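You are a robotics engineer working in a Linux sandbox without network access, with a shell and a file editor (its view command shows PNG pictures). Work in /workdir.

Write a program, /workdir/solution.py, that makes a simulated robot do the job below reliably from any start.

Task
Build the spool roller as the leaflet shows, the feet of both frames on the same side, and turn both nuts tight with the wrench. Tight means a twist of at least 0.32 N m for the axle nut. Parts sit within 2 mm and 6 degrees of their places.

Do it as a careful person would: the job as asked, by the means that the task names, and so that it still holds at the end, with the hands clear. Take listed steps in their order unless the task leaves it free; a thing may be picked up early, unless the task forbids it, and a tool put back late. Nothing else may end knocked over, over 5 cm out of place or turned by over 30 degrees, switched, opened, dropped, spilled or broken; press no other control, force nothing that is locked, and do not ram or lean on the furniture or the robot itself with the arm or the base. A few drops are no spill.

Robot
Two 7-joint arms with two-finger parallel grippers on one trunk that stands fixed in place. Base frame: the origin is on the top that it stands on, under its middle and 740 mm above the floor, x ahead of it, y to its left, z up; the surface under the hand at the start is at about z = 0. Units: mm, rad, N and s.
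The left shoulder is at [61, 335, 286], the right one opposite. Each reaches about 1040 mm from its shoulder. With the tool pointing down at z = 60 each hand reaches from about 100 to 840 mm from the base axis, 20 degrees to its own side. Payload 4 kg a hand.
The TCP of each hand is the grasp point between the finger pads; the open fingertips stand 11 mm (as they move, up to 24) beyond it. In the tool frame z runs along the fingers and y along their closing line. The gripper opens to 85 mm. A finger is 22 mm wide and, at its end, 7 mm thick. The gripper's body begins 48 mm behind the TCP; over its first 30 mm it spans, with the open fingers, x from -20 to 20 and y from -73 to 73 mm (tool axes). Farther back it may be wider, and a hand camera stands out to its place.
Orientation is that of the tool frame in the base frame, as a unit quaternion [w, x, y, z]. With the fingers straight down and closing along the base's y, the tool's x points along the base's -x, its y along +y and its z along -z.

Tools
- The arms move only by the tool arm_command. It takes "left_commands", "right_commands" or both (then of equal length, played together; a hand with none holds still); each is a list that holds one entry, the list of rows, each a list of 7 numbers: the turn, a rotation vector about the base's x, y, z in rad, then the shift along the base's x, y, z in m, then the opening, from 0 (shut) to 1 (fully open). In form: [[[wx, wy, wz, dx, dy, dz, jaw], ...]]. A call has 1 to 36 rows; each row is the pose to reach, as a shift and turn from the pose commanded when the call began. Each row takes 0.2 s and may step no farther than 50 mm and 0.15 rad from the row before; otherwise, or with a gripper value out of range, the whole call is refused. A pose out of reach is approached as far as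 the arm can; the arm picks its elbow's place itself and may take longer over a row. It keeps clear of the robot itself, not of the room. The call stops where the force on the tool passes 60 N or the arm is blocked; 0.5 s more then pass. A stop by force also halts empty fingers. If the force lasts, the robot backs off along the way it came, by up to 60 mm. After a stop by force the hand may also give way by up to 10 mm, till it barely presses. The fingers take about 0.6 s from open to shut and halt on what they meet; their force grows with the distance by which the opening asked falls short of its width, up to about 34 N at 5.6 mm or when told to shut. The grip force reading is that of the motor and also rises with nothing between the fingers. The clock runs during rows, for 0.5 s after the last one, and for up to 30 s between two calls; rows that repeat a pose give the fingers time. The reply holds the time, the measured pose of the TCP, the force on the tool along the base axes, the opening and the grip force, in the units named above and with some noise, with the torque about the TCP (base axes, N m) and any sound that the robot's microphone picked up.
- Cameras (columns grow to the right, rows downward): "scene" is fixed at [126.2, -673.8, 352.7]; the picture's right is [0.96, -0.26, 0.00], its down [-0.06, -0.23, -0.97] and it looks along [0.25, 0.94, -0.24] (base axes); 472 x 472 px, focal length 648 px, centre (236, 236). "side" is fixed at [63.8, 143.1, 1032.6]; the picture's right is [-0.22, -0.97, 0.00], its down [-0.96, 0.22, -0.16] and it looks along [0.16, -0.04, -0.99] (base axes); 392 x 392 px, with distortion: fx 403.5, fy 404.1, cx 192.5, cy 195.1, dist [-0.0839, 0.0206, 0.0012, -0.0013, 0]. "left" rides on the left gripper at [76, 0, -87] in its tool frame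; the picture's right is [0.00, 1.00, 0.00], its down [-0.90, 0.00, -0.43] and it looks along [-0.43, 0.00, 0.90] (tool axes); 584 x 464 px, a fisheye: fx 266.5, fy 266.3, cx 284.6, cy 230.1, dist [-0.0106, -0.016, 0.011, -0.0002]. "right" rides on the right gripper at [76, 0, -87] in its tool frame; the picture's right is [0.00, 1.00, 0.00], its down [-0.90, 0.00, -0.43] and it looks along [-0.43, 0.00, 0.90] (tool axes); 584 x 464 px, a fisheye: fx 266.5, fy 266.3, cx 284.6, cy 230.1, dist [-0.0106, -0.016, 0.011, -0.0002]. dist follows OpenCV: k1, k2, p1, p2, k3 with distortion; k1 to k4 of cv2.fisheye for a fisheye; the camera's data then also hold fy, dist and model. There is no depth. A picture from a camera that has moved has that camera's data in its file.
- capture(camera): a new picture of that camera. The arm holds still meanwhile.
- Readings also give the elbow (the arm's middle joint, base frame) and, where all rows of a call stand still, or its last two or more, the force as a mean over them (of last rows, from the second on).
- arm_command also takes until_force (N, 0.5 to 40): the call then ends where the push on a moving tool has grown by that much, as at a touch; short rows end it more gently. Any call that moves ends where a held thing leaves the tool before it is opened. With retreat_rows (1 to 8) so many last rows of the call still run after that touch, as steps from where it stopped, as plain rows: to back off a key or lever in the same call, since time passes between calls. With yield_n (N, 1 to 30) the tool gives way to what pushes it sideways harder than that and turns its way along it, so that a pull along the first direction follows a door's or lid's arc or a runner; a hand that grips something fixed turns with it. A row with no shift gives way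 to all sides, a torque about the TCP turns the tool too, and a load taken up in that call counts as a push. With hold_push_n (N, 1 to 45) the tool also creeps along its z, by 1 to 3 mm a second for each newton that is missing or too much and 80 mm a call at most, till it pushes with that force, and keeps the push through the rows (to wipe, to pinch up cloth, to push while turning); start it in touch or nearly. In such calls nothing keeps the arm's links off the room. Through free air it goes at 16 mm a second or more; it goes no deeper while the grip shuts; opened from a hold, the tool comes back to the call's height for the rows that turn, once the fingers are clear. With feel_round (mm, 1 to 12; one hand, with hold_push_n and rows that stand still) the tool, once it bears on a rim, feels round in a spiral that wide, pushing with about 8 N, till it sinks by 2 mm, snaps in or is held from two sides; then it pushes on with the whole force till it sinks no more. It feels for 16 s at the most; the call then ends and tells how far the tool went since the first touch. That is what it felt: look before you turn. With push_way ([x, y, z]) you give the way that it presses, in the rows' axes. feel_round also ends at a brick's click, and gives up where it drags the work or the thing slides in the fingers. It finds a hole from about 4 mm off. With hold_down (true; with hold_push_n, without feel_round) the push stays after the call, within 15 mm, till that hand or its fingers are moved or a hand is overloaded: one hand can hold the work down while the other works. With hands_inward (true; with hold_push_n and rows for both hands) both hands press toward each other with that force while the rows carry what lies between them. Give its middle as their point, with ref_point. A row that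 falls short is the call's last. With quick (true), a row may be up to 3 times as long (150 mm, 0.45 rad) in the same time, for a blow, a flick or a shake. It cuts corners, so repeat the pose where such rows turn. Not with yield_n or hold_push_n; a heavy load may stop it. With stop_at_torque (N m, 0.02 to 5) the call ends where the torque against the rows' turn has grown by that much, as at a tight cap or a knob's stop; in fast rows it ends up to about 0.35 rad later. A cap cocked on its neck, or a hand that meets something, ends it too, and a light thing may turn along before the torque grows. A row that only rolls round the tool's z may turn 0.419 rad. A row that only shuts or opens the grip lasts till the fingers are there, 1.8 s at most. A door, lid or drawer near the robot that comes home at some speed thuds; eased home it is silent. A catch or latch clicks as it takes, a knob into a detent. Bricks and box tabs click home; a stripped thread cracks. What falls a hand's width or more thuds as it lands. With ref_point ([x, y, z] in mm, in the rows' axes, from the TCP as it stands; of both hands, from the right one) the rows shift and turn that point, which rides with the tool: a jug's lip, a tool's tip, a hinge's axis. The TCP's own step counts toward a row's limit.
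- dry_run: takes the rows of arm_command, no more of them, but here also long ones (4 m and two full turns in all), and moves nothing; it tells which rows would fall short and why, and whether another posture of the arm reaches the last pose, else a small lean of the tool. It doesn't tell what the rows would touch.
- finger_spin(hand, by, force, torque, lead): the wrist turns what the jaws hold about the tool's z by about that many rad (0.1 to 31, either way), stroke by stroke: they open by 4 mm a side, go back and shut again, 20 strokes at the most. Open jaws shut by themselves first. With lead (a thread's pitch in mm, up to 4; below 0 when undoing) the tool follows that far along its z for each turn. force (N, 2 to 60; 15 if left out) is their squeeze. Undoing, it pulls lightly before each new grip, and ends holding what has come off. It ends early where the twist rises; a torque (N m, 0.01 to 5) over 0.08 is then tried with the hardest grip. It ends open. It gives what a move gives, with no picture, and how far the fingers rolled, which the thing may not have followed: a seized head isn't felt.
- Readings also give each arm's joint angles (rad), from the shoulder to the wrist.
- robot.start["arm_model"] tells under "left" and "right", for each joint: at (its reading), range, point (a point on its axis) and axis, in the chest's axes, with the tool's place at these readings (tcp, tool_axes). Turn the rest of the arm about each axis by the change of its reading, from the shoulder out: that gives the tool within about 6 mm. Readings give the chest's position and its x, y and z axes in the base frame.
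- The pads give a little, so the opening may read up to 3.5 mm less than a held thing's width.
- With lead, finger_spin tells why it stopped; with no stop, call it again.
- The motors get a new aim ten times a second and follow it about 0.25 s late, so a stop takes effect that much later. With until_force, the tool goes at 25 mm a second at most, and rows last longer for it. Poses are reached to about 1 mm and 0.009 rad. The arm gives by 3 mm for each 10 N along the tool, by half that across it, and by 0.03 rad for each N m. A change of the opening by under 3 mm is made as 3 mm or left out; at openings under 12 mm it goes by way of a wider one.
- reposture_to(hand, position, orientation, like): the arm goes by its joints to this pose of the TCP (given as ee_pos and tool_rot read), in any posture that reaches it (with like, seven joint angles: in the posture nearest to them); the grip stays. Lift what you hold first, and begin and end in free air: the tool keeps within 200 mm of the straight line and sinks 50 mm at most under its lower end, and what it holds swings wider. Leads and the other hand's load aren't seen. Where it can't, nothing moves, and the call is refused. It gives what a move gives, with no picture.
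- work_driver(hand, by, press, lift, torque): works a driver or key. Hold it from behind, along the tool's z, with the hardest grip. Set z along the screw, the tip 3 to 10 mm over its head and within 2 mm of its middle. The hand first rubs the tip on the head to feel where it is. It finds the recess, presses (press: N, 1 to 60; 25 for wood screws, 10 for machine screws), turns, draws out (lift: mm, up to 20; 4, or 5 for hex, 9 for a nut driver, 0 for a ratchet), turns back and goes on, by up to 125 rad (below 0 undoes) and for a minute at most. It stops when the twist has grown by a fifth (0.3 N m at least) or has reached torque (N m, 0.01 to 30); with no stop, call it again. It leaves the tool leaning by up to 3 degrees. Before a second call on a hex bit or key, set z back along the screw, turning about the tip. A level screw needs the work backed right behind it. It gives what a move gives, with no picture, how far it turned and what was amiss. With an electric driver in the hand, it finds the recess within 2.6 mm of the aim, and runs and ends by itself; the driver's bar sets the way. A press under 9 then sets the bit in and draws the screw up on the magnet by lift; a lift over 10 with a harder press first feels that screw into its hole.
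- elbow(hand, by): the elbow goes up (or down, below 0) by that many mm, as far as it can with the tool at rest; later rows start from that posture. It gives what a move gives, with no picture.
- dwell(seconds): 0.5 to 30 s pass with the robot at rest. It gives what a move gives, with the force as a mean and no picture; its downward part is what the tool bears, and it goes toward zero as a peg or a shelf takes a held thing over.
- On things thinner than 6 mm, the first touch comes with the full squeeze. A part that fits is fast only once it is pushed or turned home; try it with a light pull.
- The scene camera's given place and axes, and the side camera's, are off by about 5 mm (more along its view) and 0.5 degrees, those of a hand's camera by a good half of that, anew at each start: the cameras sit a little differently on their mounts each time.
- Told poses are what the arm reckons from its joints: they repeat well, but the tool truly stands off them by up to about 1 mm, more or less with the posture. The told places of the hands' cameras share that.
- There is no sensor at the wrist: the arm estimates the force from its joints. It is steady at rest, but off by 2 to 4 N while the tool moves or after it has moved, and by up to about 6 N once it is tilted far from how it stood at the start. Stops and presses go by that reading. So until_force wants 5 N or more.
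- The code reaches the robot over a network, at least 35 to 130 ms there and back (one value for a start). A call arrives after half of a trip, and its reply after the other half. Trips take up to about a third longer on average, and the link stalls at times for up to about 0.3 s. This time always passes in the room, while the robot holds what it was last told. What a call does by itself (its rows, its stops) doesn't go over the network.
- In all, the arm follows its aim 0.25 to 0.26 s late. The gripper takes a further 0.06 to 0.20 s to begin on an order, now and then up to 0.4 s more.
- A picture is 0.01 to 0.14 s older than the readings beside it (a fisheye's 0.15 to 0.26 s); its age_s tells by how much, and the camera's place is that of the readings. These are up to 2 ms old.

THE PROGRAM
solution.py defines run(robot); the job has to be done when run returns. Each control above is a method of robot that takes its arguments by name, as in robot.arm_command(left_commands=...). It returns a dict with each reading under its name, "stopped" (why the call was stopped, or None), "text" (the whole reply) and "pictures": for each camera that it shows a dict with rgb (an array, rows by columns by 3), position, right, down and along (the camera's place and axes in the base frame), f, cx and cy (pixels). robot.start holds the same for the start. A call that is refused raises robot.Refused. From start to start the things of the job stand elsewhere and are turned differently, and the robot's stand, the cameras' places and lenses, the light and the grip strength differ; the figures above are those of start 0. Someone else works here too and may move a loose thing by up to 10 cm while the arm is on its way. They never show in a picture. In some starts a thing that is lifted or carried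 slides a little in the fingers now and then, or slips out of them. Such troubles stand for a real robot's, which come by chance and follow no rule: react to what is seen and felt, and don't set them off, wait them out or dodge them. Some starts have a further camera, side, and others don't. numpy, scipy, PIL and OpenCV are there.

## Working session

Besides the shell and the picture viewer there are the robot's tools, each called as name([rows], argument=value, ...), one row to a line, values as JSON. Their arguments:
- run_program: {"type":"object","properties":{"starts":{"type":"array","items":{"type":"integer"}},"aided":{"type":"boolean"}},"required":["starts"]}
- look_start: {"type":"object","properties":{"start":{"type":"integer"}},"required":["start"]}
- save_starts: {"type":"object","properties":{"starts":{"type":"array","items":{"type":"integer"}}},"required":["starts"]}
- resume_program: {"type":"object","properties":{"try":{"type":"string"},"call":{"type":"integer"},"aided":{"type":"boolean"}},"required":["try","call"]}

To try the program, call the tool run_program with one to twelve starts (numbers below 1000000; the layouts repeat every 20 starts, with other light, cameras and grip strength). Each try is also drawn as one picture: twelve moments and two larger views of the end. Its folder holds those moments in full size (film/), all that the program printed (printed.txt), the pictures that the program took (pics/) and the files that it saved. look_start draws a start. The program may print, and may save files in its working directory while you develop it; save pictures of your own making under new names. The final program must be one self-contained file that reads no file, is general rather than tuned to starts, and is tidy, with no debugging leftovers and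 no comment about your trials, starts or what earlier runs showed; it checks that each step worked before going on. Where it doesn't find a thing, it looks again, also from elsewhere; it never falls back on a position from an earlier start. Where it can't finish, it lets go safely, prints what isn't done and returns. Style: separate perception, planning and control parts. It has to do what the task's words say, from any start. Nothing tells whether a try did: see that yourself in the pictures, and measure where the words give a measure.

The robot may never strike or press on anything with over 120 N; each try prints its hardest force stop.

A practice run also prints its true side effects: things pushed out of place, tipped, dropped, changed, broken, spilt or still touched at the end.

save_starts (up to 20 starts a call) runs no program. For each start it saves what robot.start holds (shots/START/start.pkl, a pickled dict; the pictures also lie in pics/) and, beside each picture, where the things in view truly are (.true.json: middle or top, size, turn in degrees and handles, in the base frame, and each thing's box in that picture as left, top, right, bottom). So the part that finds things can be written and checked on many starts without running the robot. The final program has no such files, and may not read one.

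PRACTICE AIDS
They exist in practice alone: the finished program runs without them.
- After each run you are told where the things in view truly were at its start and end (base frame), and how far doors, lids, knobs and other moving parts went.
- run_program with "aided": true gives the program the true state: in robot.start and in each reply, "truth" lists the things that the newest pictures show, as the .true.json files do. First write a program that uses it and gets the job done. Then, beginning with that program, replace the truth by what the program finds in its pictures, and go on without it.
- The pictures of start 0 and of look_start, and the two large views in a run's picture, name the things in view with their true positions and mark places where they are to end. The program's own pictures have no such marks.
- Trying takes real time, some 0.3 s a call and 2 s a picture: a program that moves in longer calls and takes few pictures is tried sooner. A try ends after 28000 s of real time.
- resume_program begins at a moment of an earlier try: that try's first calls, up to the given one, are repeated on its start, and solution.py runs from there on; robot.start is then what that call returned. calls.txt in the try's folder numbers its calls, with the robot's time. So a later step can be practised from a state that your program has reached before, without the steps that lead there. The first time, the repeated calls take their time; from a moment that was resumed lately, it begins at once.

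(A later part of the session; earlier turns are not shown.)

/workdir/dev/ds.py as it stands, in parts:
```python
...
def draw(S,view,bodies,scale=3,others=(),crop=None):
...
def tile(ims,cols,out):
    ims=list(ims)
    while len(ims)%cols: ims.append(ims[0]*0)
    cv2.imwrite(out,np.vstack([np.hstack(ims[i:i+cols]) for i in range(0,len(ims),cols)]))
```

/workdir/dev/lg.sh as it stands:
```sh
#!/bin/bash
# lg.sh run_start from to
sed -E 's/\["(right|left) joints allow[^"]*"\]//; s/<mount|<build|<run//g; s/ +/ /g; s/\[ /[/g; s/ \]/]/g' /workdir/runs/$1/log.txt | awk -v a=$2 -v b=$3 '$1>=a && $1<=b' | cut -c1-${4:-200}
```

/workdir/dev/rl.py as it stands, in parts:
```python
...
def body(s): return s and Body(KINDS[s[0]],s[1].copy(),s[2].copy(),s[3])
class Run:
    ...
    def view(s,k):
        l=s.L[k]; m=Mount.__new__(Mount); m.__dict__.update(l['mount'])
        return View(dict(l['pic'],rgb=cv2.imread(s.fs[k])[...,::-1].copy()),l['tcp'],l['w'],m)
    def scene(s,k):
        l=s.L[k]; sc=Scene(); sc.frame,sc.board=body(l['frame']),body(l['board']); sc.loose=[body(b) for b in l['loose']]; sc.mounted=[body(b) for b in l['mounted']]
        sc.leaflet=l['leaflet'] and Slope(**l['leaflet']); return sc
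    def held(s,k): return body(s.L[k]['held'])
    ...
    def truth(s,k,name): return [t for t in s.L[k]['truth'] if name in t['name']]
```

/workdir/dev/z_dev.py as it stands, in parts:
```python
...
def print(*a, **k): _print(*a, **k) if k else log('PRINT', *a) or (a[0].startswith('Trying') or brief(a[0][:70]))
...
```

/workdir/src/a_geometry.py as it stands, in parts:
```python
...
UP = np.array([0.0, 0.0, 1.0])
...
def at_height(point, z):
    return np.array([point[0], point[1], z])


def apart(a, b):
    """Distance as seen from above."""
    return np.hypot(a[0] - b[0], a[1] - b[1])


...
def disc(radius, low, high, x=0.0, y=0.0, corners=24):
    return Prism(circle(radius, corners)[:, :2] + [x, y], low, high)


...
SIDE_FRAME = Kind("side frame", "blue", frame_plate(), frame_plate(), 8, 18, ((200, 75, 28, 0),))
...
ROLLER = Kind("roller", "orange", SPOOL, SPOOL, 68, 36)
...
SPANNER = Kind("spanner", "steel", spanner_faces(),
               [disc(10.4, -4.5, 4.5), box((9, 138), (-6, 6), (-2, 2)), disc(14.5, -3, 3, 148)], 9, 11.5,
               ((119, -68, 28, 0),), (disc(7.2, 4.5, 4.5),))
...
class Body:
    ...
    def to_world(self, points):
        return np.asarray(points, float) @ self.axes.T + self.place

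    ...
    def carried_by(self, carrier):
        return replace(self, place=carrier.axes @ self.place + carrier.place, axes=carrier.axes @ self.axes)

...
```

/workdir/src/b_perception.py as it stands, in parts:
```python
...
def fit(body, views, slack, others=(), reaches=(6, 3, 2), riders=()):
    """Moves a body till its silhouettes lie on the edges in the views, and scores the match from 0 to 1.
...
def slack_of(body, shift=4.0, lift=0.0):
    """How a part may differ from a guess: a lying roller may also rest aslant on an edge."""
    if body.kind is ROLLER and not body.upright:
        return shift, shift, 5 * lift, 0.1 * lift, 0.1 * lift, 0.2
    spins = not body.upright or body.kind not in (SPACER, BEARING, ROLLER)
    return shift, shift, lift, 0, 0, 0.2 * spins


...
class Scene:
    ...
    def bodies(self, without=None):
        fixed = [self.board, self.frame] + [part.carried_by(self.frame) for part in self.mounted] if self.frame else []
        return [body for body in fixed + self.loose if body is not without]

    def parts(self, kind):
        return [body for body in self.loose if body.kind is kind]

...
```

```bash
cd /workdir/runs; sq(){ sed -E 's/ +/ /g; s/\[ /[/g; s/ \]/]/g'; }; cut -d'F' -f1 010_start0/log.txt | sq | sed 's/ rot.*//' | awk 'NR<=38 || NR>=59' | sed -E 's/C \[[^]]*\]//' | paste - - - - ; echo; sed -E 's/rot .*F /F /; s/ T .* t / t /' 010_start20/log.txt | sq | grep -v "^left\|^right_[jge]\|^chest" | cut -c1-200;  sed -E 's/rot .*F /F /; s/ T .* t / t /' 010_start31/log.txt | sq | grep  "^[Eut]" | cut -c1-200
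```

```text
A[10. 0. 0.]  err [-0.1 0. -0.1]	A[-10. -0. -0.]  err [0.5 -0.1 -0.1]	A[0. 10. 0.]  err [0.5 0.3 0.2]	A[-0. -10. -0.]  err [0.4 -0.1 -0.2]
A[0. 0. 10.]  err [0.2 -0.1 -0.5]	A[-0. -0. -10.]  err [0.2 0.1 0.]	A[10. 0. 0.]  err [-0.1 0.1 -0.3]	A[-10. -0. -0.]  err [0.5 -0.2 -0.3]
A[0. 10. 0.]  err [-0.1 0.2 -0.3]	A[-0. -10. -0.]  err [0.1 0.5 -0.6]	A[0. 0. 10.]  err [0.1 0.2 0.1]	A[-0. -0. -10.]  err [-0.1 -0.1 0.]
A4[10. 0. 0.]  err [0.9 0. -0.1]	A4[-10. -0. -0.]  err [0.7 0.1 -0.1]	A4[0. 10. 0.]  err [0.8 0.1 -0.2]	A4[-0. -10. -0.]  err [0.7 0.3 -0.1]
A4[0. 0. 10.]  err [0.7 0.1 0.3]	A4[-0. -0. -10.]  err [0.5 -0.2 -0.2]	B  err [0.25 -0.2 -0.2]	B  err [0. -0.2 -0.2]
B  err [-0.25 -0.2 -0.2]	B  err [0.1 0.3 -0.3]	B  err [-0.25 0.4 0.]	B  err [0.4 -0.1 0.]
B  err [0.05 -0.1 -0.1]	B  err [-0.2 -0.1 -0.1]	B  err [-0.45 -0.1 -0.1]	B  err [-0.7 -0.1 -0.1]
B  err [-0.45 -0.1 -0.1]	B  err [-0.2 -0.1 -0.1]	B  err [0.05 -0.1 -0.1]	B  err [0.3 -0.1 -0.1]
B  err [0.55 -0.1 -0.1]	B  err [-0.2 0.2 -0.2]	B  err [0.15 0.3 -0.2]	B  err [0.4 0.3 -0.2]
B  err [0.65 0.3 -0.2]	B  err [0.9 0.3 -0.2]	B  err [0. 0.5 -0.55]	B  err [0. 0.5 -0.8]
B  err [0.1 0.5 0.05]	B  err [0. 0.4 -0.4]	B  err [0. 0.4 -0.65]	B  err [0. 0.4 -0.8]
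B  err [0. 0.4 -1.15]	B  err [0. 0.5 -0.1]	B  err [-0.1 0.4 -0.55]	B  err [-0.1 0.4 -0.8]
B  err [-0.1 0.4 -0.55]	B  err [-0.1 0.4 -0.3]	B  err [0. 0.4 -0.05]	B  err [-0.1 0.3 -0.9]
B  err [0. 0.3 -0.55]	B  err [0. 0.3 -0.3]	B  err [-0.1 0.3 -0.05]	B  err [-0.1 0.3 0.2]
B  err [-0.2 0.4 -0.55]	B  err [-0.1 0.4 -0.4]	Cdither  err [0. -0.1 -0.5]	Cdither  err [0. 0.1 -0.2]
Cdither  err [0.1 -0.3 -0.4]	Cdither  err [0.1 -0.2 0.]	Cdither  err [0.1 -0.4 -0.4]	Cdither  err [0. 0. 0.1]
Cdither  err [-0.2 -0.2 -0.2]	Cdither  err [0.2 0.3 -0.3]	D  err [-0.05 0.25 -0.5]	D  err [0. 0.2 0.2]
D  err [0.25 -0.05 -0.2]	D  err [0. -0.3 0.1]	D  err [-0.35 0.05 0.1]	D  err [-0.5 0.2 -0.1]
D  err [0.05 -0.55 -0.1]	D  err [-0.1 -0.8 0.1]		

low C [0. 0. -155.] err [0.3 0.3 0.7] F [1.3 1.1 -0.9] t 7.0 
E C [0. 0. -157.] err [0.3 0.1 0.7] F [1.4 0.7 -0.5] t 7.9 
E C [0. 0. -159.] err [0. 0.3 0.5] F [2.1 0.4 -0.5] t 8.9 
E C [0. 0. -161.] err [0.2 0.3 0.5] F [1.7 0.2 -0.5] t 9.8 
E C [0. 0. -163.] err [0.3 0.4 1.4] F [1.9 1.6 1.5] t 10.8 
E C [0. 0. -165.] err [0.3 0.5 3.4] F [1.5 0.1 6.7] t 11.8 
E C [0. 0. -167.] err [0.3 0.5 5.4] F [0.9 -1.2 11.2] t 12.8 
E C [0. 0. -169.] err [0.3 0.5 7.4] F [0.5 -2.3 15.7] t 13.7 
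E C [0. 0. -171.] err [0.3 0.5 9.4] F [0.2 -3.6 20.] t 14.7 
E C [0. 0. -173.] err [0.3 0.5 11.4] F [-0.5 -4.6 24.5] t 15.7 
E C [0. 0. -175.] err [0.3 0.5 13.4] F [-0.9 -5.8 28.9] t 16.6 
E C [0. 0. -177.] err [0.3 0.5 15.4] F [-1.4 -6.9 33.6] t 17.6 
E C [0. 0. -179.] err [0.3 0.5 17.4] F [-1.8 -8. 37.8] t 18.6 
E C [0. 0. -181.] err [0.3 0.5 19.4] F [-2.3 -9.1 42.3] t 19.5 
E C [0. 0. -183.] err [0.3 0.5 21.3] F [-2.7 -10.3 46.7] t 20.5 
E C [0. 0. -185.] err [0.3 0.5 23.3] F [-3.3 -11.3 51.1] t 21.5 
until20 C [0. 0.5 -153.3] err [0. -0.2 -8.4] F [1.3 -0.9 -0.6] t 26.5 stopped in row 13 (right hand)
then C [0. 0.5 -153.3] err [0. -0.1 -8.4] F [1.4 -0.6 -1.1] t 27.5 
until40 C [0.3 0. -153.5] err [-0.2 0.2 -8.2] F [1.4 0.2 1.4] t 33.5 stopped in row 18 (right hand)
then C [0.3 0. -153.5] err [-0.2 0.4 -8.2] F [1.4 0.9 0.] t 34.5 
hold C [-0.1 0.3 -158.1] err [0.1 0.2 -3.4] F [-3.6 -8.6 40.2] t 39.0 
t: 39.0
right_tool_rot: [-0.002, 0.836, 0.548, -0.001]
right_wrist_force: [-3.6, -8.6, 40.2]
right_mean force: [-2.66, -6.63, 31.85]
right_wrist_torque: [-0.52, 0.32, 0.19]
right_finger_force: 29.3
right joints allow a turn about the tool's z of: [3.665, -4.014]
then C [-0.1 0.3 -158.1] err [0.1 0.2 -3.4] F [-3.6 -8.6 40.1] t 40.0 
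up C [-0.1 0.3 -158.1] err [-0.1 -0.5 17.1] F [1.7 1.8 -2.2] t 40.9 
E C [0. 0. -157.] err [-0.7 -0.4 0.] F [-1.9 -2. -0.9] t 8.6 
E C [0. 0. -159.] err [-0.4 -0.3 -0.2] F [-1.5 -2. 0.] t 9.5 
E C [0. 0. -161.] err [-0.7 -0.2 0.] F [-2.1 -2.7 0.] t 10.5 
E C [0. 0. -163.] err [-0.6 0. 0.4] F [-2.6 -3.4 1.5] t 11.5 
E C [0. 0. -165.] err [-0.6 0. 2.4] F [-3.3 -4.1 3.6] t 12.5 
E C [0. 0. -167.] err [-0.6 0. 4.4] F [-4.2 -4.8 7.1] t 13.4 
E C [0. 0. -169.] err [-0.6 0. 6.4] F [-5.4 -5.9 10.2] t 14.4 
E C [0. 0. -171.] err [-0.6 0. 8.4] F [-6.5 -6.7 13.6] t 15.4 
E C [0. 0. -173.] err [-0.6 0. 10.4] F [-7.5 -7.6 17.2] t 16.4 
E C [0. 0. -175.] err [-0.6 0. 12.4] F [-8.5 -8.6 20.4] t 17.4 
E C [0. 0. -177.] err [-0.6 0. 14.4] F [-9.6 -9.6 23.7] t 18.4 
E C [0. 0. -179.] err [-0.6 0. 16.4] F [-10.6 -10.5 27.] t 19.3 
E C [0. 0. -181.] err [-0.6 0. 18.4] F [-11.7 -11.5 30.3] t 20.3 
E C [0. 0. -183.] err [-0.5 0.1 20.4] F [-12.9 -12.2 33.7] t 21.3 
E C [0. 0. -185.] err [2.3 2.4 22.3] F [-8.7 -9.3 34.2] t 22.3 
E C [0. 0. -187.] err [2.3 2.4 24.3] F [-10.9 -10.6 38.] t 23.3 
E C [0. 0. -189.] err [2.3 2.4 26.3] F [-12.1 -11.5 41.2] t 24.2 
E C [0. 0. -191.] err [2.3 2.4 28.3] F [-11.5 -11.2 44.] t 25.2 
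E C [0. 0. -193.] err [2.3 2.4 30.3] F [-14.3 -13.4 48.] t 26.2 
E C [0. 0. -195.] err [2.3 2.4 32.3] F [-13.8 -13.2 50.7] t 27.2 
until20 C [-0.3 -0.7 -153.4] err [0. 0.4 -9.2] F [-1.7 -2.7 -0.8] t 32.6 stopped in row 14 (right hand)
then C [-0.3 -0.7 -153.4] err [0. 0.2 -9.2] F [-1.3 -2.4 -1.6] t 33.5 
until40 C [-0.2 0.2 -154.7] err [0.2 0. -7.8] F [-1.2 -1.1 -0.2] t 40.2 stopped in row 21 (right hand)
then C [-0.2 0.2 -154.7] err [0.4 0. -7.8] F [-0.8 -0.7 -0.8] t 41.2 
t: 45.7
then C [-0.4 -0.4 -158.3] err [0.9 0. -4.2] F [-14. -11.2 39.5] t 46.7 
up C [-0.4 -0.4 -158.3] err [0. -0.2 11.2] F [-1.5 0.3 -2.3] t 47.7 
```

```bash
cd /workdir/dev; ./lg.sh 009_start120 395 470 150 | grep -v "settle\|look\b\|refit"; for s in 121 122 124 126 127 128 130; do grep -A22 "in_hand.*roller" ../runs/009_start$s/log.txt | grep "touch<thread_on\|height" | sed -E 's/\["(right|left) joints allow[^"]*"\]//; s/ +/ /g; s/<mount<build//; s/up s0.00//' | cut -c1-120; done
```

```text
 397.6 r nudge<grip<pick<take [346.9 262.1 85.3] y-90.0 t-0.1 r205 F [1.1 0.6 -0.1] T [0.06 0.14 0.02] w 34.6 W963
 399.1 r go<rise<pick<take [346.4 262.6 101.1] y-90.0 t0.0 r205 F [0. 1.2 -0.9] T [-0.09 -0.04 0.03] w 34.6 W967
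 402.2 r travel<hover<thread_on [305.5 59.3 211.7] y-90.0 t0.2 r211 F [1.3 1.4 -0.7] T [-0.12 0.18 0.05] w 34.6 W973
 403.3 r hover<thread_on [305.6 59.5 211.5] y-90.0 t0.2 r211 F [1.3 1.4 -0.4] T [-0.08 0.18 0.03] w 34.6 W975
 403.3 in_hand [0.36 0. 37.67] -> [0.36 0. 37.67] roller [305.71 59.94 173.83] up s0.79 truth-est [0.29 -0.94 -9.83] tilt 0
 408.3 r touch<find_axle<thread_on [305.3 59.6 191.6] y-90.0 t-0.2 r211 F [1.5 0.4 1.1] T [0.07 0.2 0.08] w 34.6 W984
 412.5 r touch<thread_on [305.1 59.3 118.3] y-90.0 t-0.2 r210 F [0.7 1.2 1.5] T [-0.19 0.1 0.02] w 34.6 stopped in row 18 (right hand): the force on t
 413.5 r nudge<grip<release<thread_on [305.2 59.3 118.2] y-90.0 t-0.1 r211 F [-0.2 1. 0.7] T [-0.08 -0.08 0.06] w 46.9 W998
 414.7 r go<rise<clear_axle<thread_on [304.4 59. 164.8] y-90.0 t0.2 r211 F [0. 1.2 -0.2] T [-0.07 -0.09 0.] w 46.9 W999
 415.8 r inspect [304.5 58.9 164.3] y-90.0 t0.1 r211 F [0. 1.2 -0.1] T [-0.09 -0.09 0.01] w 46.9 W1000
 415.8 height roller [304.92 59.65 64.69] up s0.00 truth-est [-0.92 -1.65 6.31] tilt 1
 415.8 ## h8.7
 418.6 r travel<push_home [305.9 59.9 164.] y-120.0 t-0.1 r185 F [0.8 -0.2 0.] T [0.08 0.19 0.06] w 0.0 W1005
 422.7 r nudge<grip<push_home [304.6 59.2 153.7] y-120.0 t0.0 r185 F [0.2 1.2 0.3] T [-0.19 -0.14 0.21] w 22.8 W1009
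 428.3 r touch<push<push_home [305.8 60.5 128.4] y-119.9 t0.3 r185 F [0. -0.2 0.5] T [0.09 -0.14 0.07] w 22.8 stopped in row 10 (right hand): the forc
 429.1 r nudge<push<push_home [305. 60.3 128.5] y-120.0 t0.1 r184 F [0.2 -0.6 6.6] T [0.08 0.05 0.02] w 22.8 W1026
 430.5 r touch<push<push_home [305.1 59.5 128.2] y-120.0 t0.2 r185 F [0.3 0.6 0.5] T [0.08 0.02 0.02] w 22.8 stopped in row 4 (right hand): the force 
 430.5 push ended 5.409194542550551
 430.5 ## PUSH5.4
 431.5 r leave_push<push_home [304.8 59.4 142.3] y-120.0 t-0.2 r185 F [0.1 1.6 -0.1] T [-0.12 0.06 0.07] w 22.8 W1043
 432.5 r nudge<grip<leave_push<push_home [304.7 59.4 142.4] y-120.0 t-0.2 r184 F [0.2 1.7 0.] T [-0.13 0.07 0.08] w 34.6 W1044
 433.4 r go<rise<clear_axle<leave_push [304.4 59.4 164.] y-120.0 t-0.2 r184 F [0.4 1.1 -0.5] T [-0.21 -0.08 0.06] w 34.6 W1045
 434.5 r inspect [304.4 59.2 164.] y-120.0 t-0.2 r184 F [0.4 1.1 -0.5] T [-0.2 -0.11 0.08] w 34.6 W1046
 434.5 height roller [305.03 59.56 64.69] up s0.00 truth-est [-0.03 -1.56 6.31] tilt 1
 434.5 ## h8.4
 436.4 r travel<push_home [304.4 59.9 163.8] y-120.0 t-0.4 r184 F [0.3 0.8 0.5] T [-0.15 -0.11 0.12] w 0.0 W1050
 440.6 r nudge<grip<push_home [304.7 59.8 154.4] y-120.0 t-0.4 r184 F [2. 1.1 0.] T [-0.04 0.29 0.08] w 22.8 W1055
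 446.1 r touch<push<push_home [304.6 60. 128.4] y-120.1 t0.2 r184 F [-0.1 1. 0.8] T [-0.06 -0.02 0.08] w 22.8 stopped in row 10 (right hand): the forc
 446.9 r nudge<push<push_home [304.9 60.4 128.3] y-120.1 t0.3 r184 F [-0.3 0.6 5.] T [-0.06 0.01 0.07] w 22.8 W1073
 448.4 r touch<push<push_home [304.7 60. 128.4] y-119.8 t-0.3 r184 F [0.5 -0.3 2.] T [0.17 0.03 0.07] w 22.8 stopped in row 4 (right hand): the force 
 448.4 push ended 5.6091945425505685
 448.4 ## PUSH5.6
 449.3 r leave_push<push_home [304.8 59.2 141.7] y-119.8 t-0.2 r184 F [0.2 1.3 -0.7] T [-0.09 -0.06 0.04] w 22.8 W1087
 450.3 r nudge<grip<leave_push<push_home [304.8 59.2 141.5] y-119.8 t-0.3 r184 F [0.2 1.2 -0.7] T [-0.07 -0.06 0.04] w 34.6 W1088
 451.3 r go<rise<clear_axle<leave_push [304.7 59. 164.1] y-119.8 t-0.2 r184 F [0.5 1.6 -1.1] T [-0.22 0.11 0.02] w 34.6 W1089
 452.4 r inspect [304.6 58.9 163.8] y-119.8 t-0.3 r184 F [0.5 1.4 -1.3] T [-0.17 0.12 0.01] w 34.6 W1090
 452.4 height roller [304.94 59.33 64.69] up s0.00 truth-est [0.06 -1.33 5.31] tilt 1
 452.4 ## h7.7
 454.4 r travel<push_home [304.6 59. 165.1] y-119.8 t-0.2 r184 F [-0.3 0.7 -1.5] T [-0.1 -0.03 0.03] w 0.0 W1093
 458.5 r nudge<grip<push_home [305. 59.5 153.7] y-119.8 t-0.2 r184 F [1.2 1.4 -0.4] T [-0.16 0.13 0.02] w 22.8 W1098
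 464.6 r touch<push<push_home [305.1 59.3 123.3] y-120.1 t-0.3 r184 F [0.5 1.1 2.3] T [-0.37 0.18 0.05] w 22.8 stopped in row 12 (right hand): the for
 464.6 push ended 0.50919454255056
 465.6 r leave_push<push_home [304.2 59.1 137.3] y-120.1 t-0.1 r184 F [0.4 0.9 -0.7] T [-0.2 0.04 0.1] w 22.8 W1118
 466.6 r nudge<grip<leave_push<push_home [304.2 59.1 137.2] y-120.1 t-0.1 r184 F [0.4 1. -0.7] T [-0.23 0.02 0.11] w 34.6 W1119
 467.8 r go<rise<clear_axle<leave_push [304.5 59.7 164.3] y-120.1 t-0.1 r183 F [1.3 1.6 0.1] T [-0.3 0.12 -0.04] w 34.6 W1120
 468.9 r inspect [304.5 59.5 163.9] y-120.1 t-0.1 r183 F [1.6 1.3 0.2] T [-0.26 0.15 -0.03] w 34.6 W1121
 468.9 height roller [304.69 59.4 64.69] up s0.00 truth-est [1.31 1.6 0.31] tilt 2
 468.9 ## h-4.3
 331.5 r touch<thread_on [254.7 60. 102.5] y-89.9 t0.2 r188 F [-0.6 -1.1 6.5] T [-0.07 0. 0.16] w 34.3 W692
 335.6 height roller [254.81 59.27 64.91]  truth-est [0.19 0.73 0.09] tilt 0
 368.2 r touch<thread_on [254.7 -40.7 102. ] y-134.9 t0.0 r157 F [0.2 1.2 5.6] T [-0.14 -0.06 0.05] w 34.3 W773
 372.1 height roller [254.21 -39.55 64.91]  truth-est [-0.21 -0.45 0.09] tilt 0
 312.3 r touch<thread_on [305. -39.2 102. ] y-74.7 t0.2 r216 F [-1.8 1.9 5.5] T [-0.39 -0.12 -0.02] w 35.2 W710
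 316.1 height roller [305.75 -39.81 65.27]  truth-est [-0.75 -0.19 -0.27] tilt 0
 345.6 r touch<thread_on [ 305.1 -139.6 102.5] y-135.0 t-0.2 r178 F [-0.3 -0.3 7.6] T [-0.17 -0.02 0.16] w 34.4 W777
 349.7 height roller [ 304.66 -139.93 65.27]  truth-est [ 0.34 -0.07 -0.27] tilt 0
 341.2 l touch<thread_on [303.2 -39.9 103.2] y-180.0 t-0.2 r245 F [0.9 2.1 5.5] T [-0.15 0.27 0.1 ] w 34.8 W724
 345.0 height roller [304.51 -39.49 65.28]  truth-est [-0.51 -0.51 -0.28] tilt 0
 374.7 l touch<thread_on [ 305.4 -139.7 102.9] y-180.0 t0.2 r250 F [0.9 0.1 3.9] T [0.11 0.11 0.18] w 35.5 W791
 378.0 height roller [ 304.58 -139.98 65.28]  truth-est [ 0.42 -0.02 -0.28] tilt 0
 382.1 l touch<thread_on [255. -40.4 102.3] y30.3 t0.1 r107 F [-2.3 2.5 4.9] T [-0.01 -0.29 0.06] w 35.5 W781
 385.8 height roller [255.53 -40.65 64.65]  truth-est [0.47 0.65 0.35] tilt 0
 417.0 l touch<thread_on [ 253.7 -142.9 105.1] y44.7 t0.1 r124 F [-1.4 -0.6 1.1] T [ 0.22 -0.22 0.28] w 34.4 stopped in 
 420.5 height roller [ 255.07 -139.85 64.65]  truth-est [-1.07 -3.15 6.35] tilt 0
 397.2 r touch<thread_on [253.4 110. 103.7] y-210.1 t-0.2 r103 F [-1.4 -0.7 0.7] T [-0.05 -0.22 0.01] w 35.3 stopped in 
 400.7 height roller [253.5 109.65 65.14]  truth-est [0.5 0.35 1.86] tilt 1
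 312.8 r touch<thread_on [255.2 111.9 104.6] y-45.0 t0.0 r244 F [0.3 0.2 7.3] T [-0.27 0.22 0.04] w 35.1 W670
 316.8 height roller [255.69 111.16 65.27]  truth-est [1.31 0.84 0.73] tilt 3
 303.2 r touch<thread_on [305.1 9.9 103.1] y-74.7 t0.1 r214 F [-1.1 -1.1 3.9] T [ 0.14 -0.17 0.12] w 35.1 W648
 307.1 height roller [305.14 9.84 64.91]  truth-est [-1.14 1.16 0.09] tilt 2
 312.8 height roller [305.47 -89.23 64.91]  truth-est [ -1.47 100.23 0.09] tilt 2
```

```bash
cd /workdir/dev && cat > t5.py <<'E'
from rl import *
ims=[]
for st in range(120,132):
    r=Run(f'009_start{st}'); k=len(r.L)-1
    while k and not any(t['centre'][2]>60 for t in r.truth(k,'flanged')): k-=1
    print(st,[(t['name'].split()[1][:4],t['centre'],t['tilt']) for t in r.L[k]['truth'] if ('bearing' in t['name'] or 'flanged' in t['name']) and t['centre'][2]>30 and t['centre'][2]!=48])
for st,t in ((120,415.8),(120,468.9),(126,420.5),(128,316.8),(122,349.7)):
    r=Run(f'009_start{st}'); k=min(range(len(r.L)),key=lambda k:abs(r.L[k]['t']-t)); v=r.view(k)
    ims.append(draw(S,v,[],2,(),(at_height(v.tcp,80),170)))
tile(ims,5,'/workdir/pics/m1.png')
E
python3 t5.py; ./lg.sh 009_start120 545 600 130 | grep -v "settle\|look\b\|refit"
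```

```text
120 [('bear', [305.0, 61.0, 126.0], 1), ('bear', [305.0, 161.0, 97.0], 0), ('roll', [305.0, 62.0, 65.0], 2), ('bear', [305.0, 61.0, 34.0], 2), ('bear', [305.0, 161.0, 34.0], 0), ('roll', [305.0, 161.0, 66.0], 0)]
121 [('bear', [255.0, -40.0, 96.0], 0), ('bear', [255.0, 60.0, 96.0], 0), ('roll', [255.0, -40.0, 65.0], 0), ('bear', [256.0, -40.0, 33.0], 0), ('bear', [255.0, 60.0, 33.0], 0), ('roll', [255.0, 60.0, 65.0], 0)]
122 [('bear', [305.0, -140.0, 96.0], 0), ('bear', [305.0, -40.0, 96.0], 0), ('roll', [305.0, -40.0, 65.0], 0), ('bear', [305.0, -140.0, 33.0], 0), ('bear', [305.0, -40.0, 33.0], 0), ('roll', [305.0, -140.0, 65.0], 0)]
123 [('roll', [256.0, 110.0, 65.0], 1), ('bear', [254.0, 10.0, 33.0], 1), ('bear', [255.0, 110.0, 34.0], 1)]
124 [('bear', [305.0, -141.0, 124.0], 1), ('bear', [305.0, -41.0, 97.0], 0), ('roll', [305.0, -141.0, 65.0], 0), ('bear', [305.0, -141.0, 33.0], 0), ('bear', [305.0, -41.0, 33.0], 0), ('roll', [305.0, -41.0, 65.0], 0)]
125 [('bear', [305.0, -40.0, 33.0], 1), ('bear', [304.0, 60.0, 35.0], 2), ('roll', [304.0, 61.0, 66.0], 2)]
126 [('bear', [255.0, -141.0, 96.0], 0), ('bear', [256.0, -41.0, 96.0], 0), ('roll', [256.0, -140.0, 65.0], 0), ('bear', [255.0, -141.0, 33.0], 0), ('bear', [256.0, -40.0, 33.0], 0), ('roll', [256.0, -40.0, 65.0], 0)]
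127 [('bear', [256.0, 10.0, 33.0], 1), ('bear', [254.0, 110.0, 35.0], 2), ('roll', [255.0, 111.0, 67.0], 2)]
128 [('bear', [255.0, 12.0, 33.0], 1), ('bear', [255.0, 112.0, 34.0], 3), ('roll', [257.0, 112.0, 66.0], 3)]
129 [('bear', [306.0, -140.0, 96.0], 0), ('bear', [306.0, -40.0, 96.0], 0), ('roll', [305.0, -139.0, 65.0], 0), ('bear', [305.0, -140.0, 33.0], 0), ('bear', [306.0, -40.0, 33.0], 0), ('roll', [306.0, -40.0, 65.0], 0)]
130 [('bear', [305.0, -90.0, 33.0], 1), ('bear', [305.0, 10.0, 34.0], 2), ('roll', [304.0, 11.0, 65.0], 2)]
131 []
 547.4 r go<thread_on [303.7 55.8 146.8] y-105.0 t16.3 r202 F [-1.8 -3.1 13.8] T [-0.07 0.03 0.2] w 21.3 W1351
 548.2 r nudge<thread_on [303.6 55.8 146.8] y-105.0 t16.3 r202 F [-0.7 0.5 6.1] T [0. -0.05 0.19] w 21.3 W1355
 549.6 r nudge<grip<release<thread_on [303.5 55.6 146.7] y-105.0 t16.3 r202 F [-0.3 0.3 0.6] T [-0.04 -0.01 0.19] w 32.5 W1361
 550.6 r go<rise<clear_axle<thread_on [303.2 55.6 163.6] y-105.1 t16.2 r203 F [0.2 1.1 -0.6] T [-0.15 0. 0.11] w 32.5 W1362
 552.6 r travel<look_from<inspect [310.5 78.5 165.3] y-105.0 t-0.1 r194 F [-0.1 0.9 -0.4] T [-0.18 0.05 0.] w 85.0 W1365
 553.6 r look_from<inspect [310.5 78.5 165.6] y-105.0 t-0.1 r194 F [-0.1 0.9 -0.3] T [-0.18 0.06 0.] w 85.0 W1366
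 553.6 height bearing [305.06 60.66 96.19] up s0.00 truth-est [-0.06 0.34 29.81] tilt 1
 553.6 ## h29.0
 555.8 r travel<push_home [305.1 60.8 164.] y-120.1 t-0.1 r181 F [0.1 1.7 0.1] T [-0.15 -0.06 0.11] w 0.0 W1369
 561.6 r touch<push<push_home [306. 59.8 149.6] y-119.7 t0.3 r181 F [-3.5 -8.8 26.5] T [-0.18 0.07 0.2] w 0.0 W1392
 561.6 push ended -0.7999130434124879
 562.6 r go<rise<push_home [306. 59.9 149.6] y-119.7 t0.1 r181 F [-2. -7. 18.9] T [-0.12 0.04 0.2] w 0.0 W1405
 564.0 r nudge<grip<push_home [305.9 60. 150.1] y-119.7 t0.3 r181 F [1.3 0.6 1.1] T [0.04 0.13 0.15] w 10.8 W1419
 570.6 r touch<push<push_home [304.8 62. 130.1] y-120.3 t0.3 r180 F [-4.8 -8.4 41.7] T [-0.45 0.11 0.09] w 11.5 W1465
 570.6 ## [the right arm fell short of its pose]
 570.6 ## ABORT
```

View /workdir/pics/m1.png

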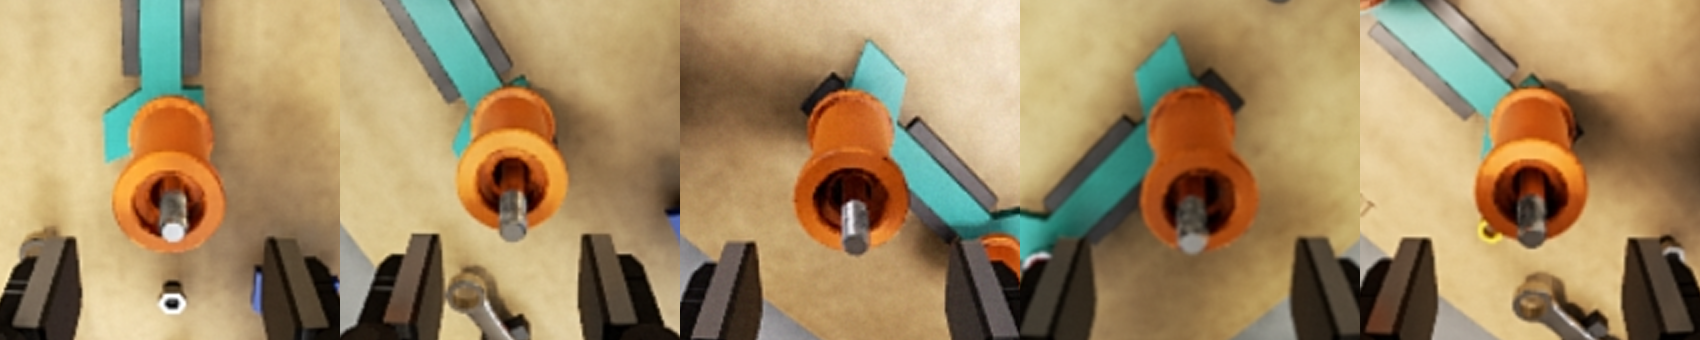

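```bash
cd /workdir/dev && cat > t6.py <<'E'
from rl import *
import collections
TN = {'spacer': 'axle spacer', 'roller': 'flanged roller', 'bearing': 'skate bearing', 'nut': 'axle nut', 'side frame': 'side frame', 'spanner': 'spanner'}
D=collections.defaultdict(list); ims=[]
for name in sorted(glob.glob('/workdir/runs/%s_start*'%sys.argv[1])):
    r=Run(os.path.basename(name)); fe=[]
    for k,l in enumerate(r.L):
        T=r.truth(k,'axle frame')
        if k>12 and T: fe.append(np.array(T[0]['centre'])-body(l['frame']).to_world([0,-9,52]))
    for k,l in enumerate(r.L):
        if l['why'].startswith('hover') and l['held']:
            v=r.view(k); h=r.held(k); part=h.carried_by(v.hand[0]); sc=r.scene(k)
            t=min(r.truth(k,TN[h.kind.name]),key=lambda t:np.linalg.norm(part.place-t['centre']),default=None)
            if t is None: print(r.st,k,'no truth'); continue
            c=part.to_world([76 if h.kind is SPANNER else 0,-9 if h.kind is SIDE_FRAME else 0,0])
            e=(t['centre']-c-np.median(fe,0)*[1,1,0])@v.tool
            a=fit(part,[v],(2,2,0,0,0,0),sc.bodies()); b=fit(part,[v],(2,2,4,0,0,0),sc.bodies(),(8,4,2)); 
            da,db=(a.place-part.place)@v.tool,(b.place-part.place)@v.tool
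            D[h.kind.name].append([*e,*da[:2],*db,a.score,b.score])
            if abs(e[2])>1.2 or abs(da[0])>.9 or abs(e[0])>1.2 or a.score<.5:
                print(r.st,k,h.kind.name,'true',e,'tilt',t['tilt'],'xyfit',da[:2],'%.2f'%a.score,'xyz',db,'%.2f'%b.score); ims.append(draw(S,v,[a],3,sc.bodies(),(part.place+(30*UP if h.kind is ROLLER else 0),150)))
for k,v in D.items(): v=np.array(v); print(k,len(v),'\n med',np.median(v,0),'\n sd ',1.48*np.median(abs(v-np.median(v,0)),0),'corr',np.corrcoef(v[:,0],v[:,3])[0,1] if len(v)>2 else 0)
tile(ims[:12],6,'/workdir/pics/m1.png')
E
python3 t6.py 009
```

```text
120 12 spacer true [ 0.79  0.56 -0.3 ] tilt 0 xyfit [0.13 0.04] 0.34 xyz [0.11 0.06 0.05] 0.34
120 15 spacer true [-0.27  0.66  0.2 ] tilt 1 xyfit [ 0.44 -1.59] 0.20 xyz [-0.12 -1.56  1.13] 0.19
120 31 bearing true [-0.56 -0.    0.2 ] tilt 0 xyfit [-0.08  0.44] 0.43 xyz [ 0.41  0.48 -0.71] 0.43
120 38 roller true [-1.48  0.18  9.83] tilt 0 xyfit [0.21 0.2 ] 0.36 xyz [-1.42  0.29 11.67] 0.73
121 12 spacer true [0.26 0.29 0.5 ] tilt 0 xyfit [-0.17  1.  ] 0.38 xyz [-0.08  1.03 -0.18] 0.39
121 19 spacer true [-0.49  0.19  0.3 ] tilt 0 xyfit [-1.2  -0.67] 0.32 xyz [-0.61 -0.5  -1.03] 0.30
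121 40 bearing true [ 0.53 -0.4  -0.29] tilt 1 xyfit [-0.22  0.32] 0.49 xyz [ 0.38  0.34 -0.8 ] 0.49
122 15 spacer true [-0.61  0.32  0.36] tilt 0 xyfit [-1.34  0.19] 0.44 xyz [-0.83  0.2  -0.97] 0.45
122 32 bearing true [-0.43 -0.65 -0.2 ] tilt 0 xyfit [-0.63  0.1 ] 0.24 xyz [ 0.21  0.14 -1.09] 0.23
122 36 bearing true [ 0.17  0.72 -2.5 ] tilt 0 xyfit [-2.06 -0.03] 0.19 xyz [-0.42 -0.03 -2.1 ] 0.19
122 48 spacer true [-0.66 -0.21 -0.5 ] tilt 0 xyfit [-0.27  0.74] 0.36 xyz [-0.24  0.82 -0.02] 0.37
123 12 spacer true [-0.28 -0.43 -0.3 ] tilt 0 xyfit [-0.8  -0.51] 0.16 xyz [-0.33 -1.96 -0.32] 0.23
123 15 spacer true [ 0.61  0.27 -0.3 ] tilt 0 xyfit [-0.47 -1.3 ] 0.25 xyz [-0.18 -1.28 -0.48] 0.24
124 12 spacer true [ 0.11 -0.17 -0.3 ] tilt 1 xyfit [-0.27 -1.54] 0.39 xyz [ 0.32 -1.58 -0.89] 0.39
124 15 spacer true [-0.65 -0.22  0.1 ] tilt 0 xyfit [-1.08  0.44] 0.43 xyz [-0.98  0.6  -0.06] 0.43
124 34 roller true [-0.63 -0.31  1.32] tilt 1 xyfit [ 1.56 -0.29] 0.53 xyz [-1.1  -0.22  2.65] 0.65
124 37 roller true [-1.28 -0.17 -0.07] tilt 0 xyfit [0.12 0.06] 0.64 xyz [-1.31  0.06  1.36] 0.68
124 40 bearing true [-0.48 -0.34 -0.3 ] tilt 0 xyfit [0.11 0.19] 0.26 xyz [ 0.4   0.2  -0.36] 0.26
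125 12 spacer true [ 0.03  0.62 -0.4 ] tilt 0 xyfit [ 0.35 -1.91] 0.24 xyz [ 0.11 -1.66  0.09] 0.21
125 15 spacer true [ 0.24  0.15 -0.1 ] tilt 0 xyfit [-0.44 -0.99] 0.36 xyz [-0.16 -0.95 -0.57] 0.36
126 12 spacer true [ 1.03 -0.15 -0.4 ] tilt 0 xyfit [0.58 1.97] 0.40 xyz [0.17 1.94 0.62] 0.40
126 18 bearing true [-1.64  0.69  0.  ] tilt 1 xyfit [-0.73  0.37] 0.98 xyz [-1.13  0.37  0.57] 0.98
126 39 roller true [-0.23 -0.54 -2.91] tilt 1 xyfit [-2.37  0.5 ] 0.50 xyz [-1.8   0.42 -0.54] 0.55
126 46 bearing true [ 0.38 -0.43  2.17] tilt 0 xyfit [2.26 0.34] 0.89 xyz [0.26 0.34 2.59] 0.97
126 51 spacer true [ 0.57  0.35 -0.6 ] tilt 0 xyfit [-0.    0.25] 0.32 xyz [ 0.12  0.24 -0.19] 0.32
126 54 spacer true [ 1.4  -0.42 -0.19] tilt 1 xyfit [ 0.63 -0.35] 0.35 xyz [-0.49  0.42  1.79] 0.33
127 12 spacer true [1.05 0.28 0.3 ] tilt 0 xyfit [-0.17 -0.37] 0.42 xyz [ 0.47 -0.48 -0.96] 0.43
128 12 spacer true [ 0.03 -0.43  0.3 ] tilt 0 xyfit [-0.42  2.39] 0.30 xyz [ 0.72  0.49 -2.56] 0.25
128 15 spacer true [ 1.08 -0.31  0.3 ] tilt 0 xyfit [ 0.12 -1.7 ] 0.21 xyz [ 0.1  -1.69  0.01] 0.21
129 16 spacer true [ 0.83 -0.11 -0.41] tilt 0 xyfit [-0.19  0.62] 0.15 xyz [ 0.18  0.77 -0.42] 0.25
129 20 spacer true [-0.39 -0.44  0.2 ] tilt 0 xyfit [-0.48 -0.44] 0.45 xyz [-0.33 -0.5  -0.26] 0.45
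130 12 spacer true [-0.28  0.34 -0.2 ] tilt 0 xyfit [-1.4  1.4] 0.32 xyz [-0.64  1.66 -1.06] 0.34
131 12 spacer true [0.68 0.54 0.1 ] tilt 0 xyfit [ 0.12 -0.64] 0.31 xyz [ 0.39 -0.31 -0.48] 0.25
131 15 spacer true [ 0.75 -0.07 -0.11] tilt 1 xyfit [0.48 1.79] 0.37 xyz [-0.    1.87  0.76] 0.39
131 18 bearing true [ 0.48 -0.68  0.3 ] tilt 0 xyfit [1.02 0.12] 0.64 xyz [ 1.13  0.1  -0.16] 0.64
spacer 27 
 med [ 0.24  0.15 -0.19 -0.19  0.04 -0.12  0.17 -0.18  0.36  0.36] 
 sd  [0.77 0.48 0.4  0.48 1.05 0.44 0.96 0.56 0.09 0.13] corr 0.6103612880009202
bearing 35 
 med [ 0.01 -0.07  0.    0.    0.27  0.4   0.28 -0.36  0.87  0.87] 
 sd  [0.55 0.53 0.44 0.38 0.16 0.32 0.17 0.61 0.14 0.15] corr 0.2777265895809093
roller 17 
 med [-0.33 -0.17  0.13  0.12  0.29 -1.42  0.38  1.53  0.63  0.66] 
 sd  [0.54 0.52 0.23 0.36 0.34 0.51 0.21 0.63 0.03 0.04] corr -0.11354030924638486
side frame 1 
 med [ 1.11 -0.57 -0.1   0.29  0.4   0.35  0.41 -0.22  0.92  0.92] 
 sd  [0. 0. 0. 0. 0. 0. 0. 0. 0. 0.] corr 0
```

View /workdir/pics/m1.png

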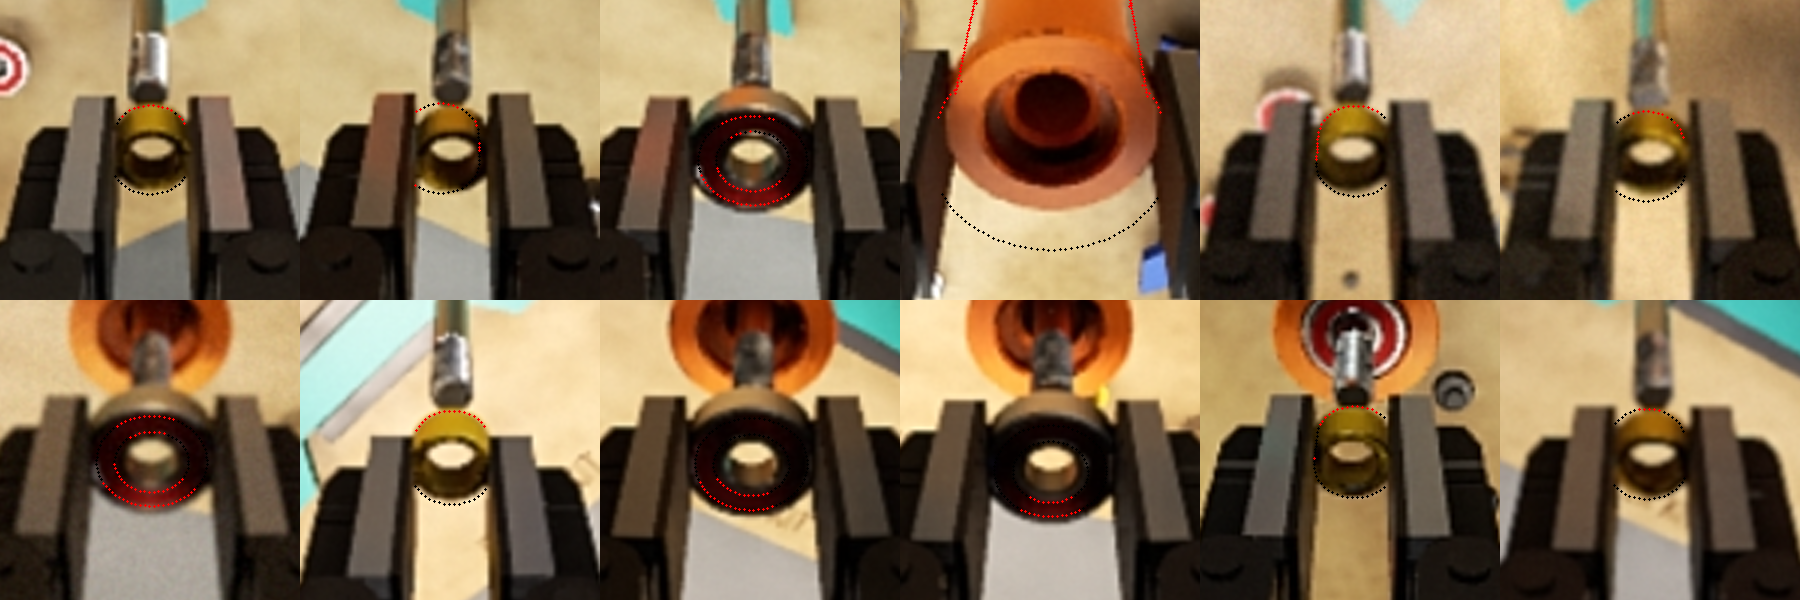

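```bash
cd /workdir/dev && cat > t7.py <<'E'
from rl import *
data=[]; ims=[]
for name in sorted(glob.glob('/workdir/runs/009_start*')):
    r=Run(os.path.basename(name))
    for k,l in enumerate(r.L):
        if l['why'].startswith('take') and k+1<len(r.L):
            v=r.view(k); sc=r.scene(k)
            for p in sc.parts(ROLLER):
                if apart(p.place,v.tcp)<25:
                    data.append((v,p,sc.bodies(without=p)))
                    if not p.upright and len(ims)<4 and k%2: ims.append(draw(S,v,[p],4,sc.bodies(),(p.place,220)))
print(len(data),sum(not p.upright for _,p,_ in data)); tile(ims,4,'/workdir/pics/m1.png')
ly=[d for d in data if not d[1].upright][::2]; up=[d for d in data if d[1].upright][::2]
for R,t,rb,cone in [(18,4,16,0),(18,4,15,0),(18,3,15,0),(18,2,15,0),(17.5,3,15,0),(17.5,2,15,0),(17.5,2,15,3),(18,2,15,3),(17.5,3,14.5,0),(17,3,15,0),(17,3,14,0),(18,1.5,15,5)]:
    sp=[disc(R,-34,-34+t),disc(rb,-34+t,34-t),disc(R,34-t,34)]
    if cone: sp+=[disc((R+rb)/2,-34+t,-34+t+cone/2),disc((R+rb)/2,34-t-cone/2,34-t)]
    K=replace(ROLLER,seen=sp,solid=sp); out=[]
    for D in (ly,up):
        f=[fit(replace(p,kind=K),[v],slack_of(p,2,1.0),o,(4,2)) for v,p,o in D]
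        out+=[np.mean([b.score for b in f]),np.median([b.place[2]-p.place[2] for b,(_,p,_) in zip(f,D)])]
    print(R,t,rb,cone,np.array(out))
E
python3 t7.py
```

```text
35 16
18 4 16 0 [ 0.68 -1.19  0.81  0.12]
18 4 15 0 [0.91 0.26 0.87 0.17]
18 3 15 0 [0.86 0.38 0.84 0.3 ]
18 2 15 0 [0.81 0.38 0.82 0.23]
17.5 3 15 0 [0.72 1.93 0.78 2.51]
17.5 2 15 0 [0.69 1.97 0.75 2.34]
17.5 2 15 3 [0.66 2.57 0.72 2.49]
18 2 15 3 [0.76 0.46 0.82 0.23]
17.5 3 14.5 0 [0.87 3.43 0.8  2.78]
17 3 15 0 [0.58 2.02 0.68 4.09]
17 3 14 0 [0.82 6.67 0.72 4.87]
18 1.5 15 5 [0.76 1.18 0.78 0.21]
```

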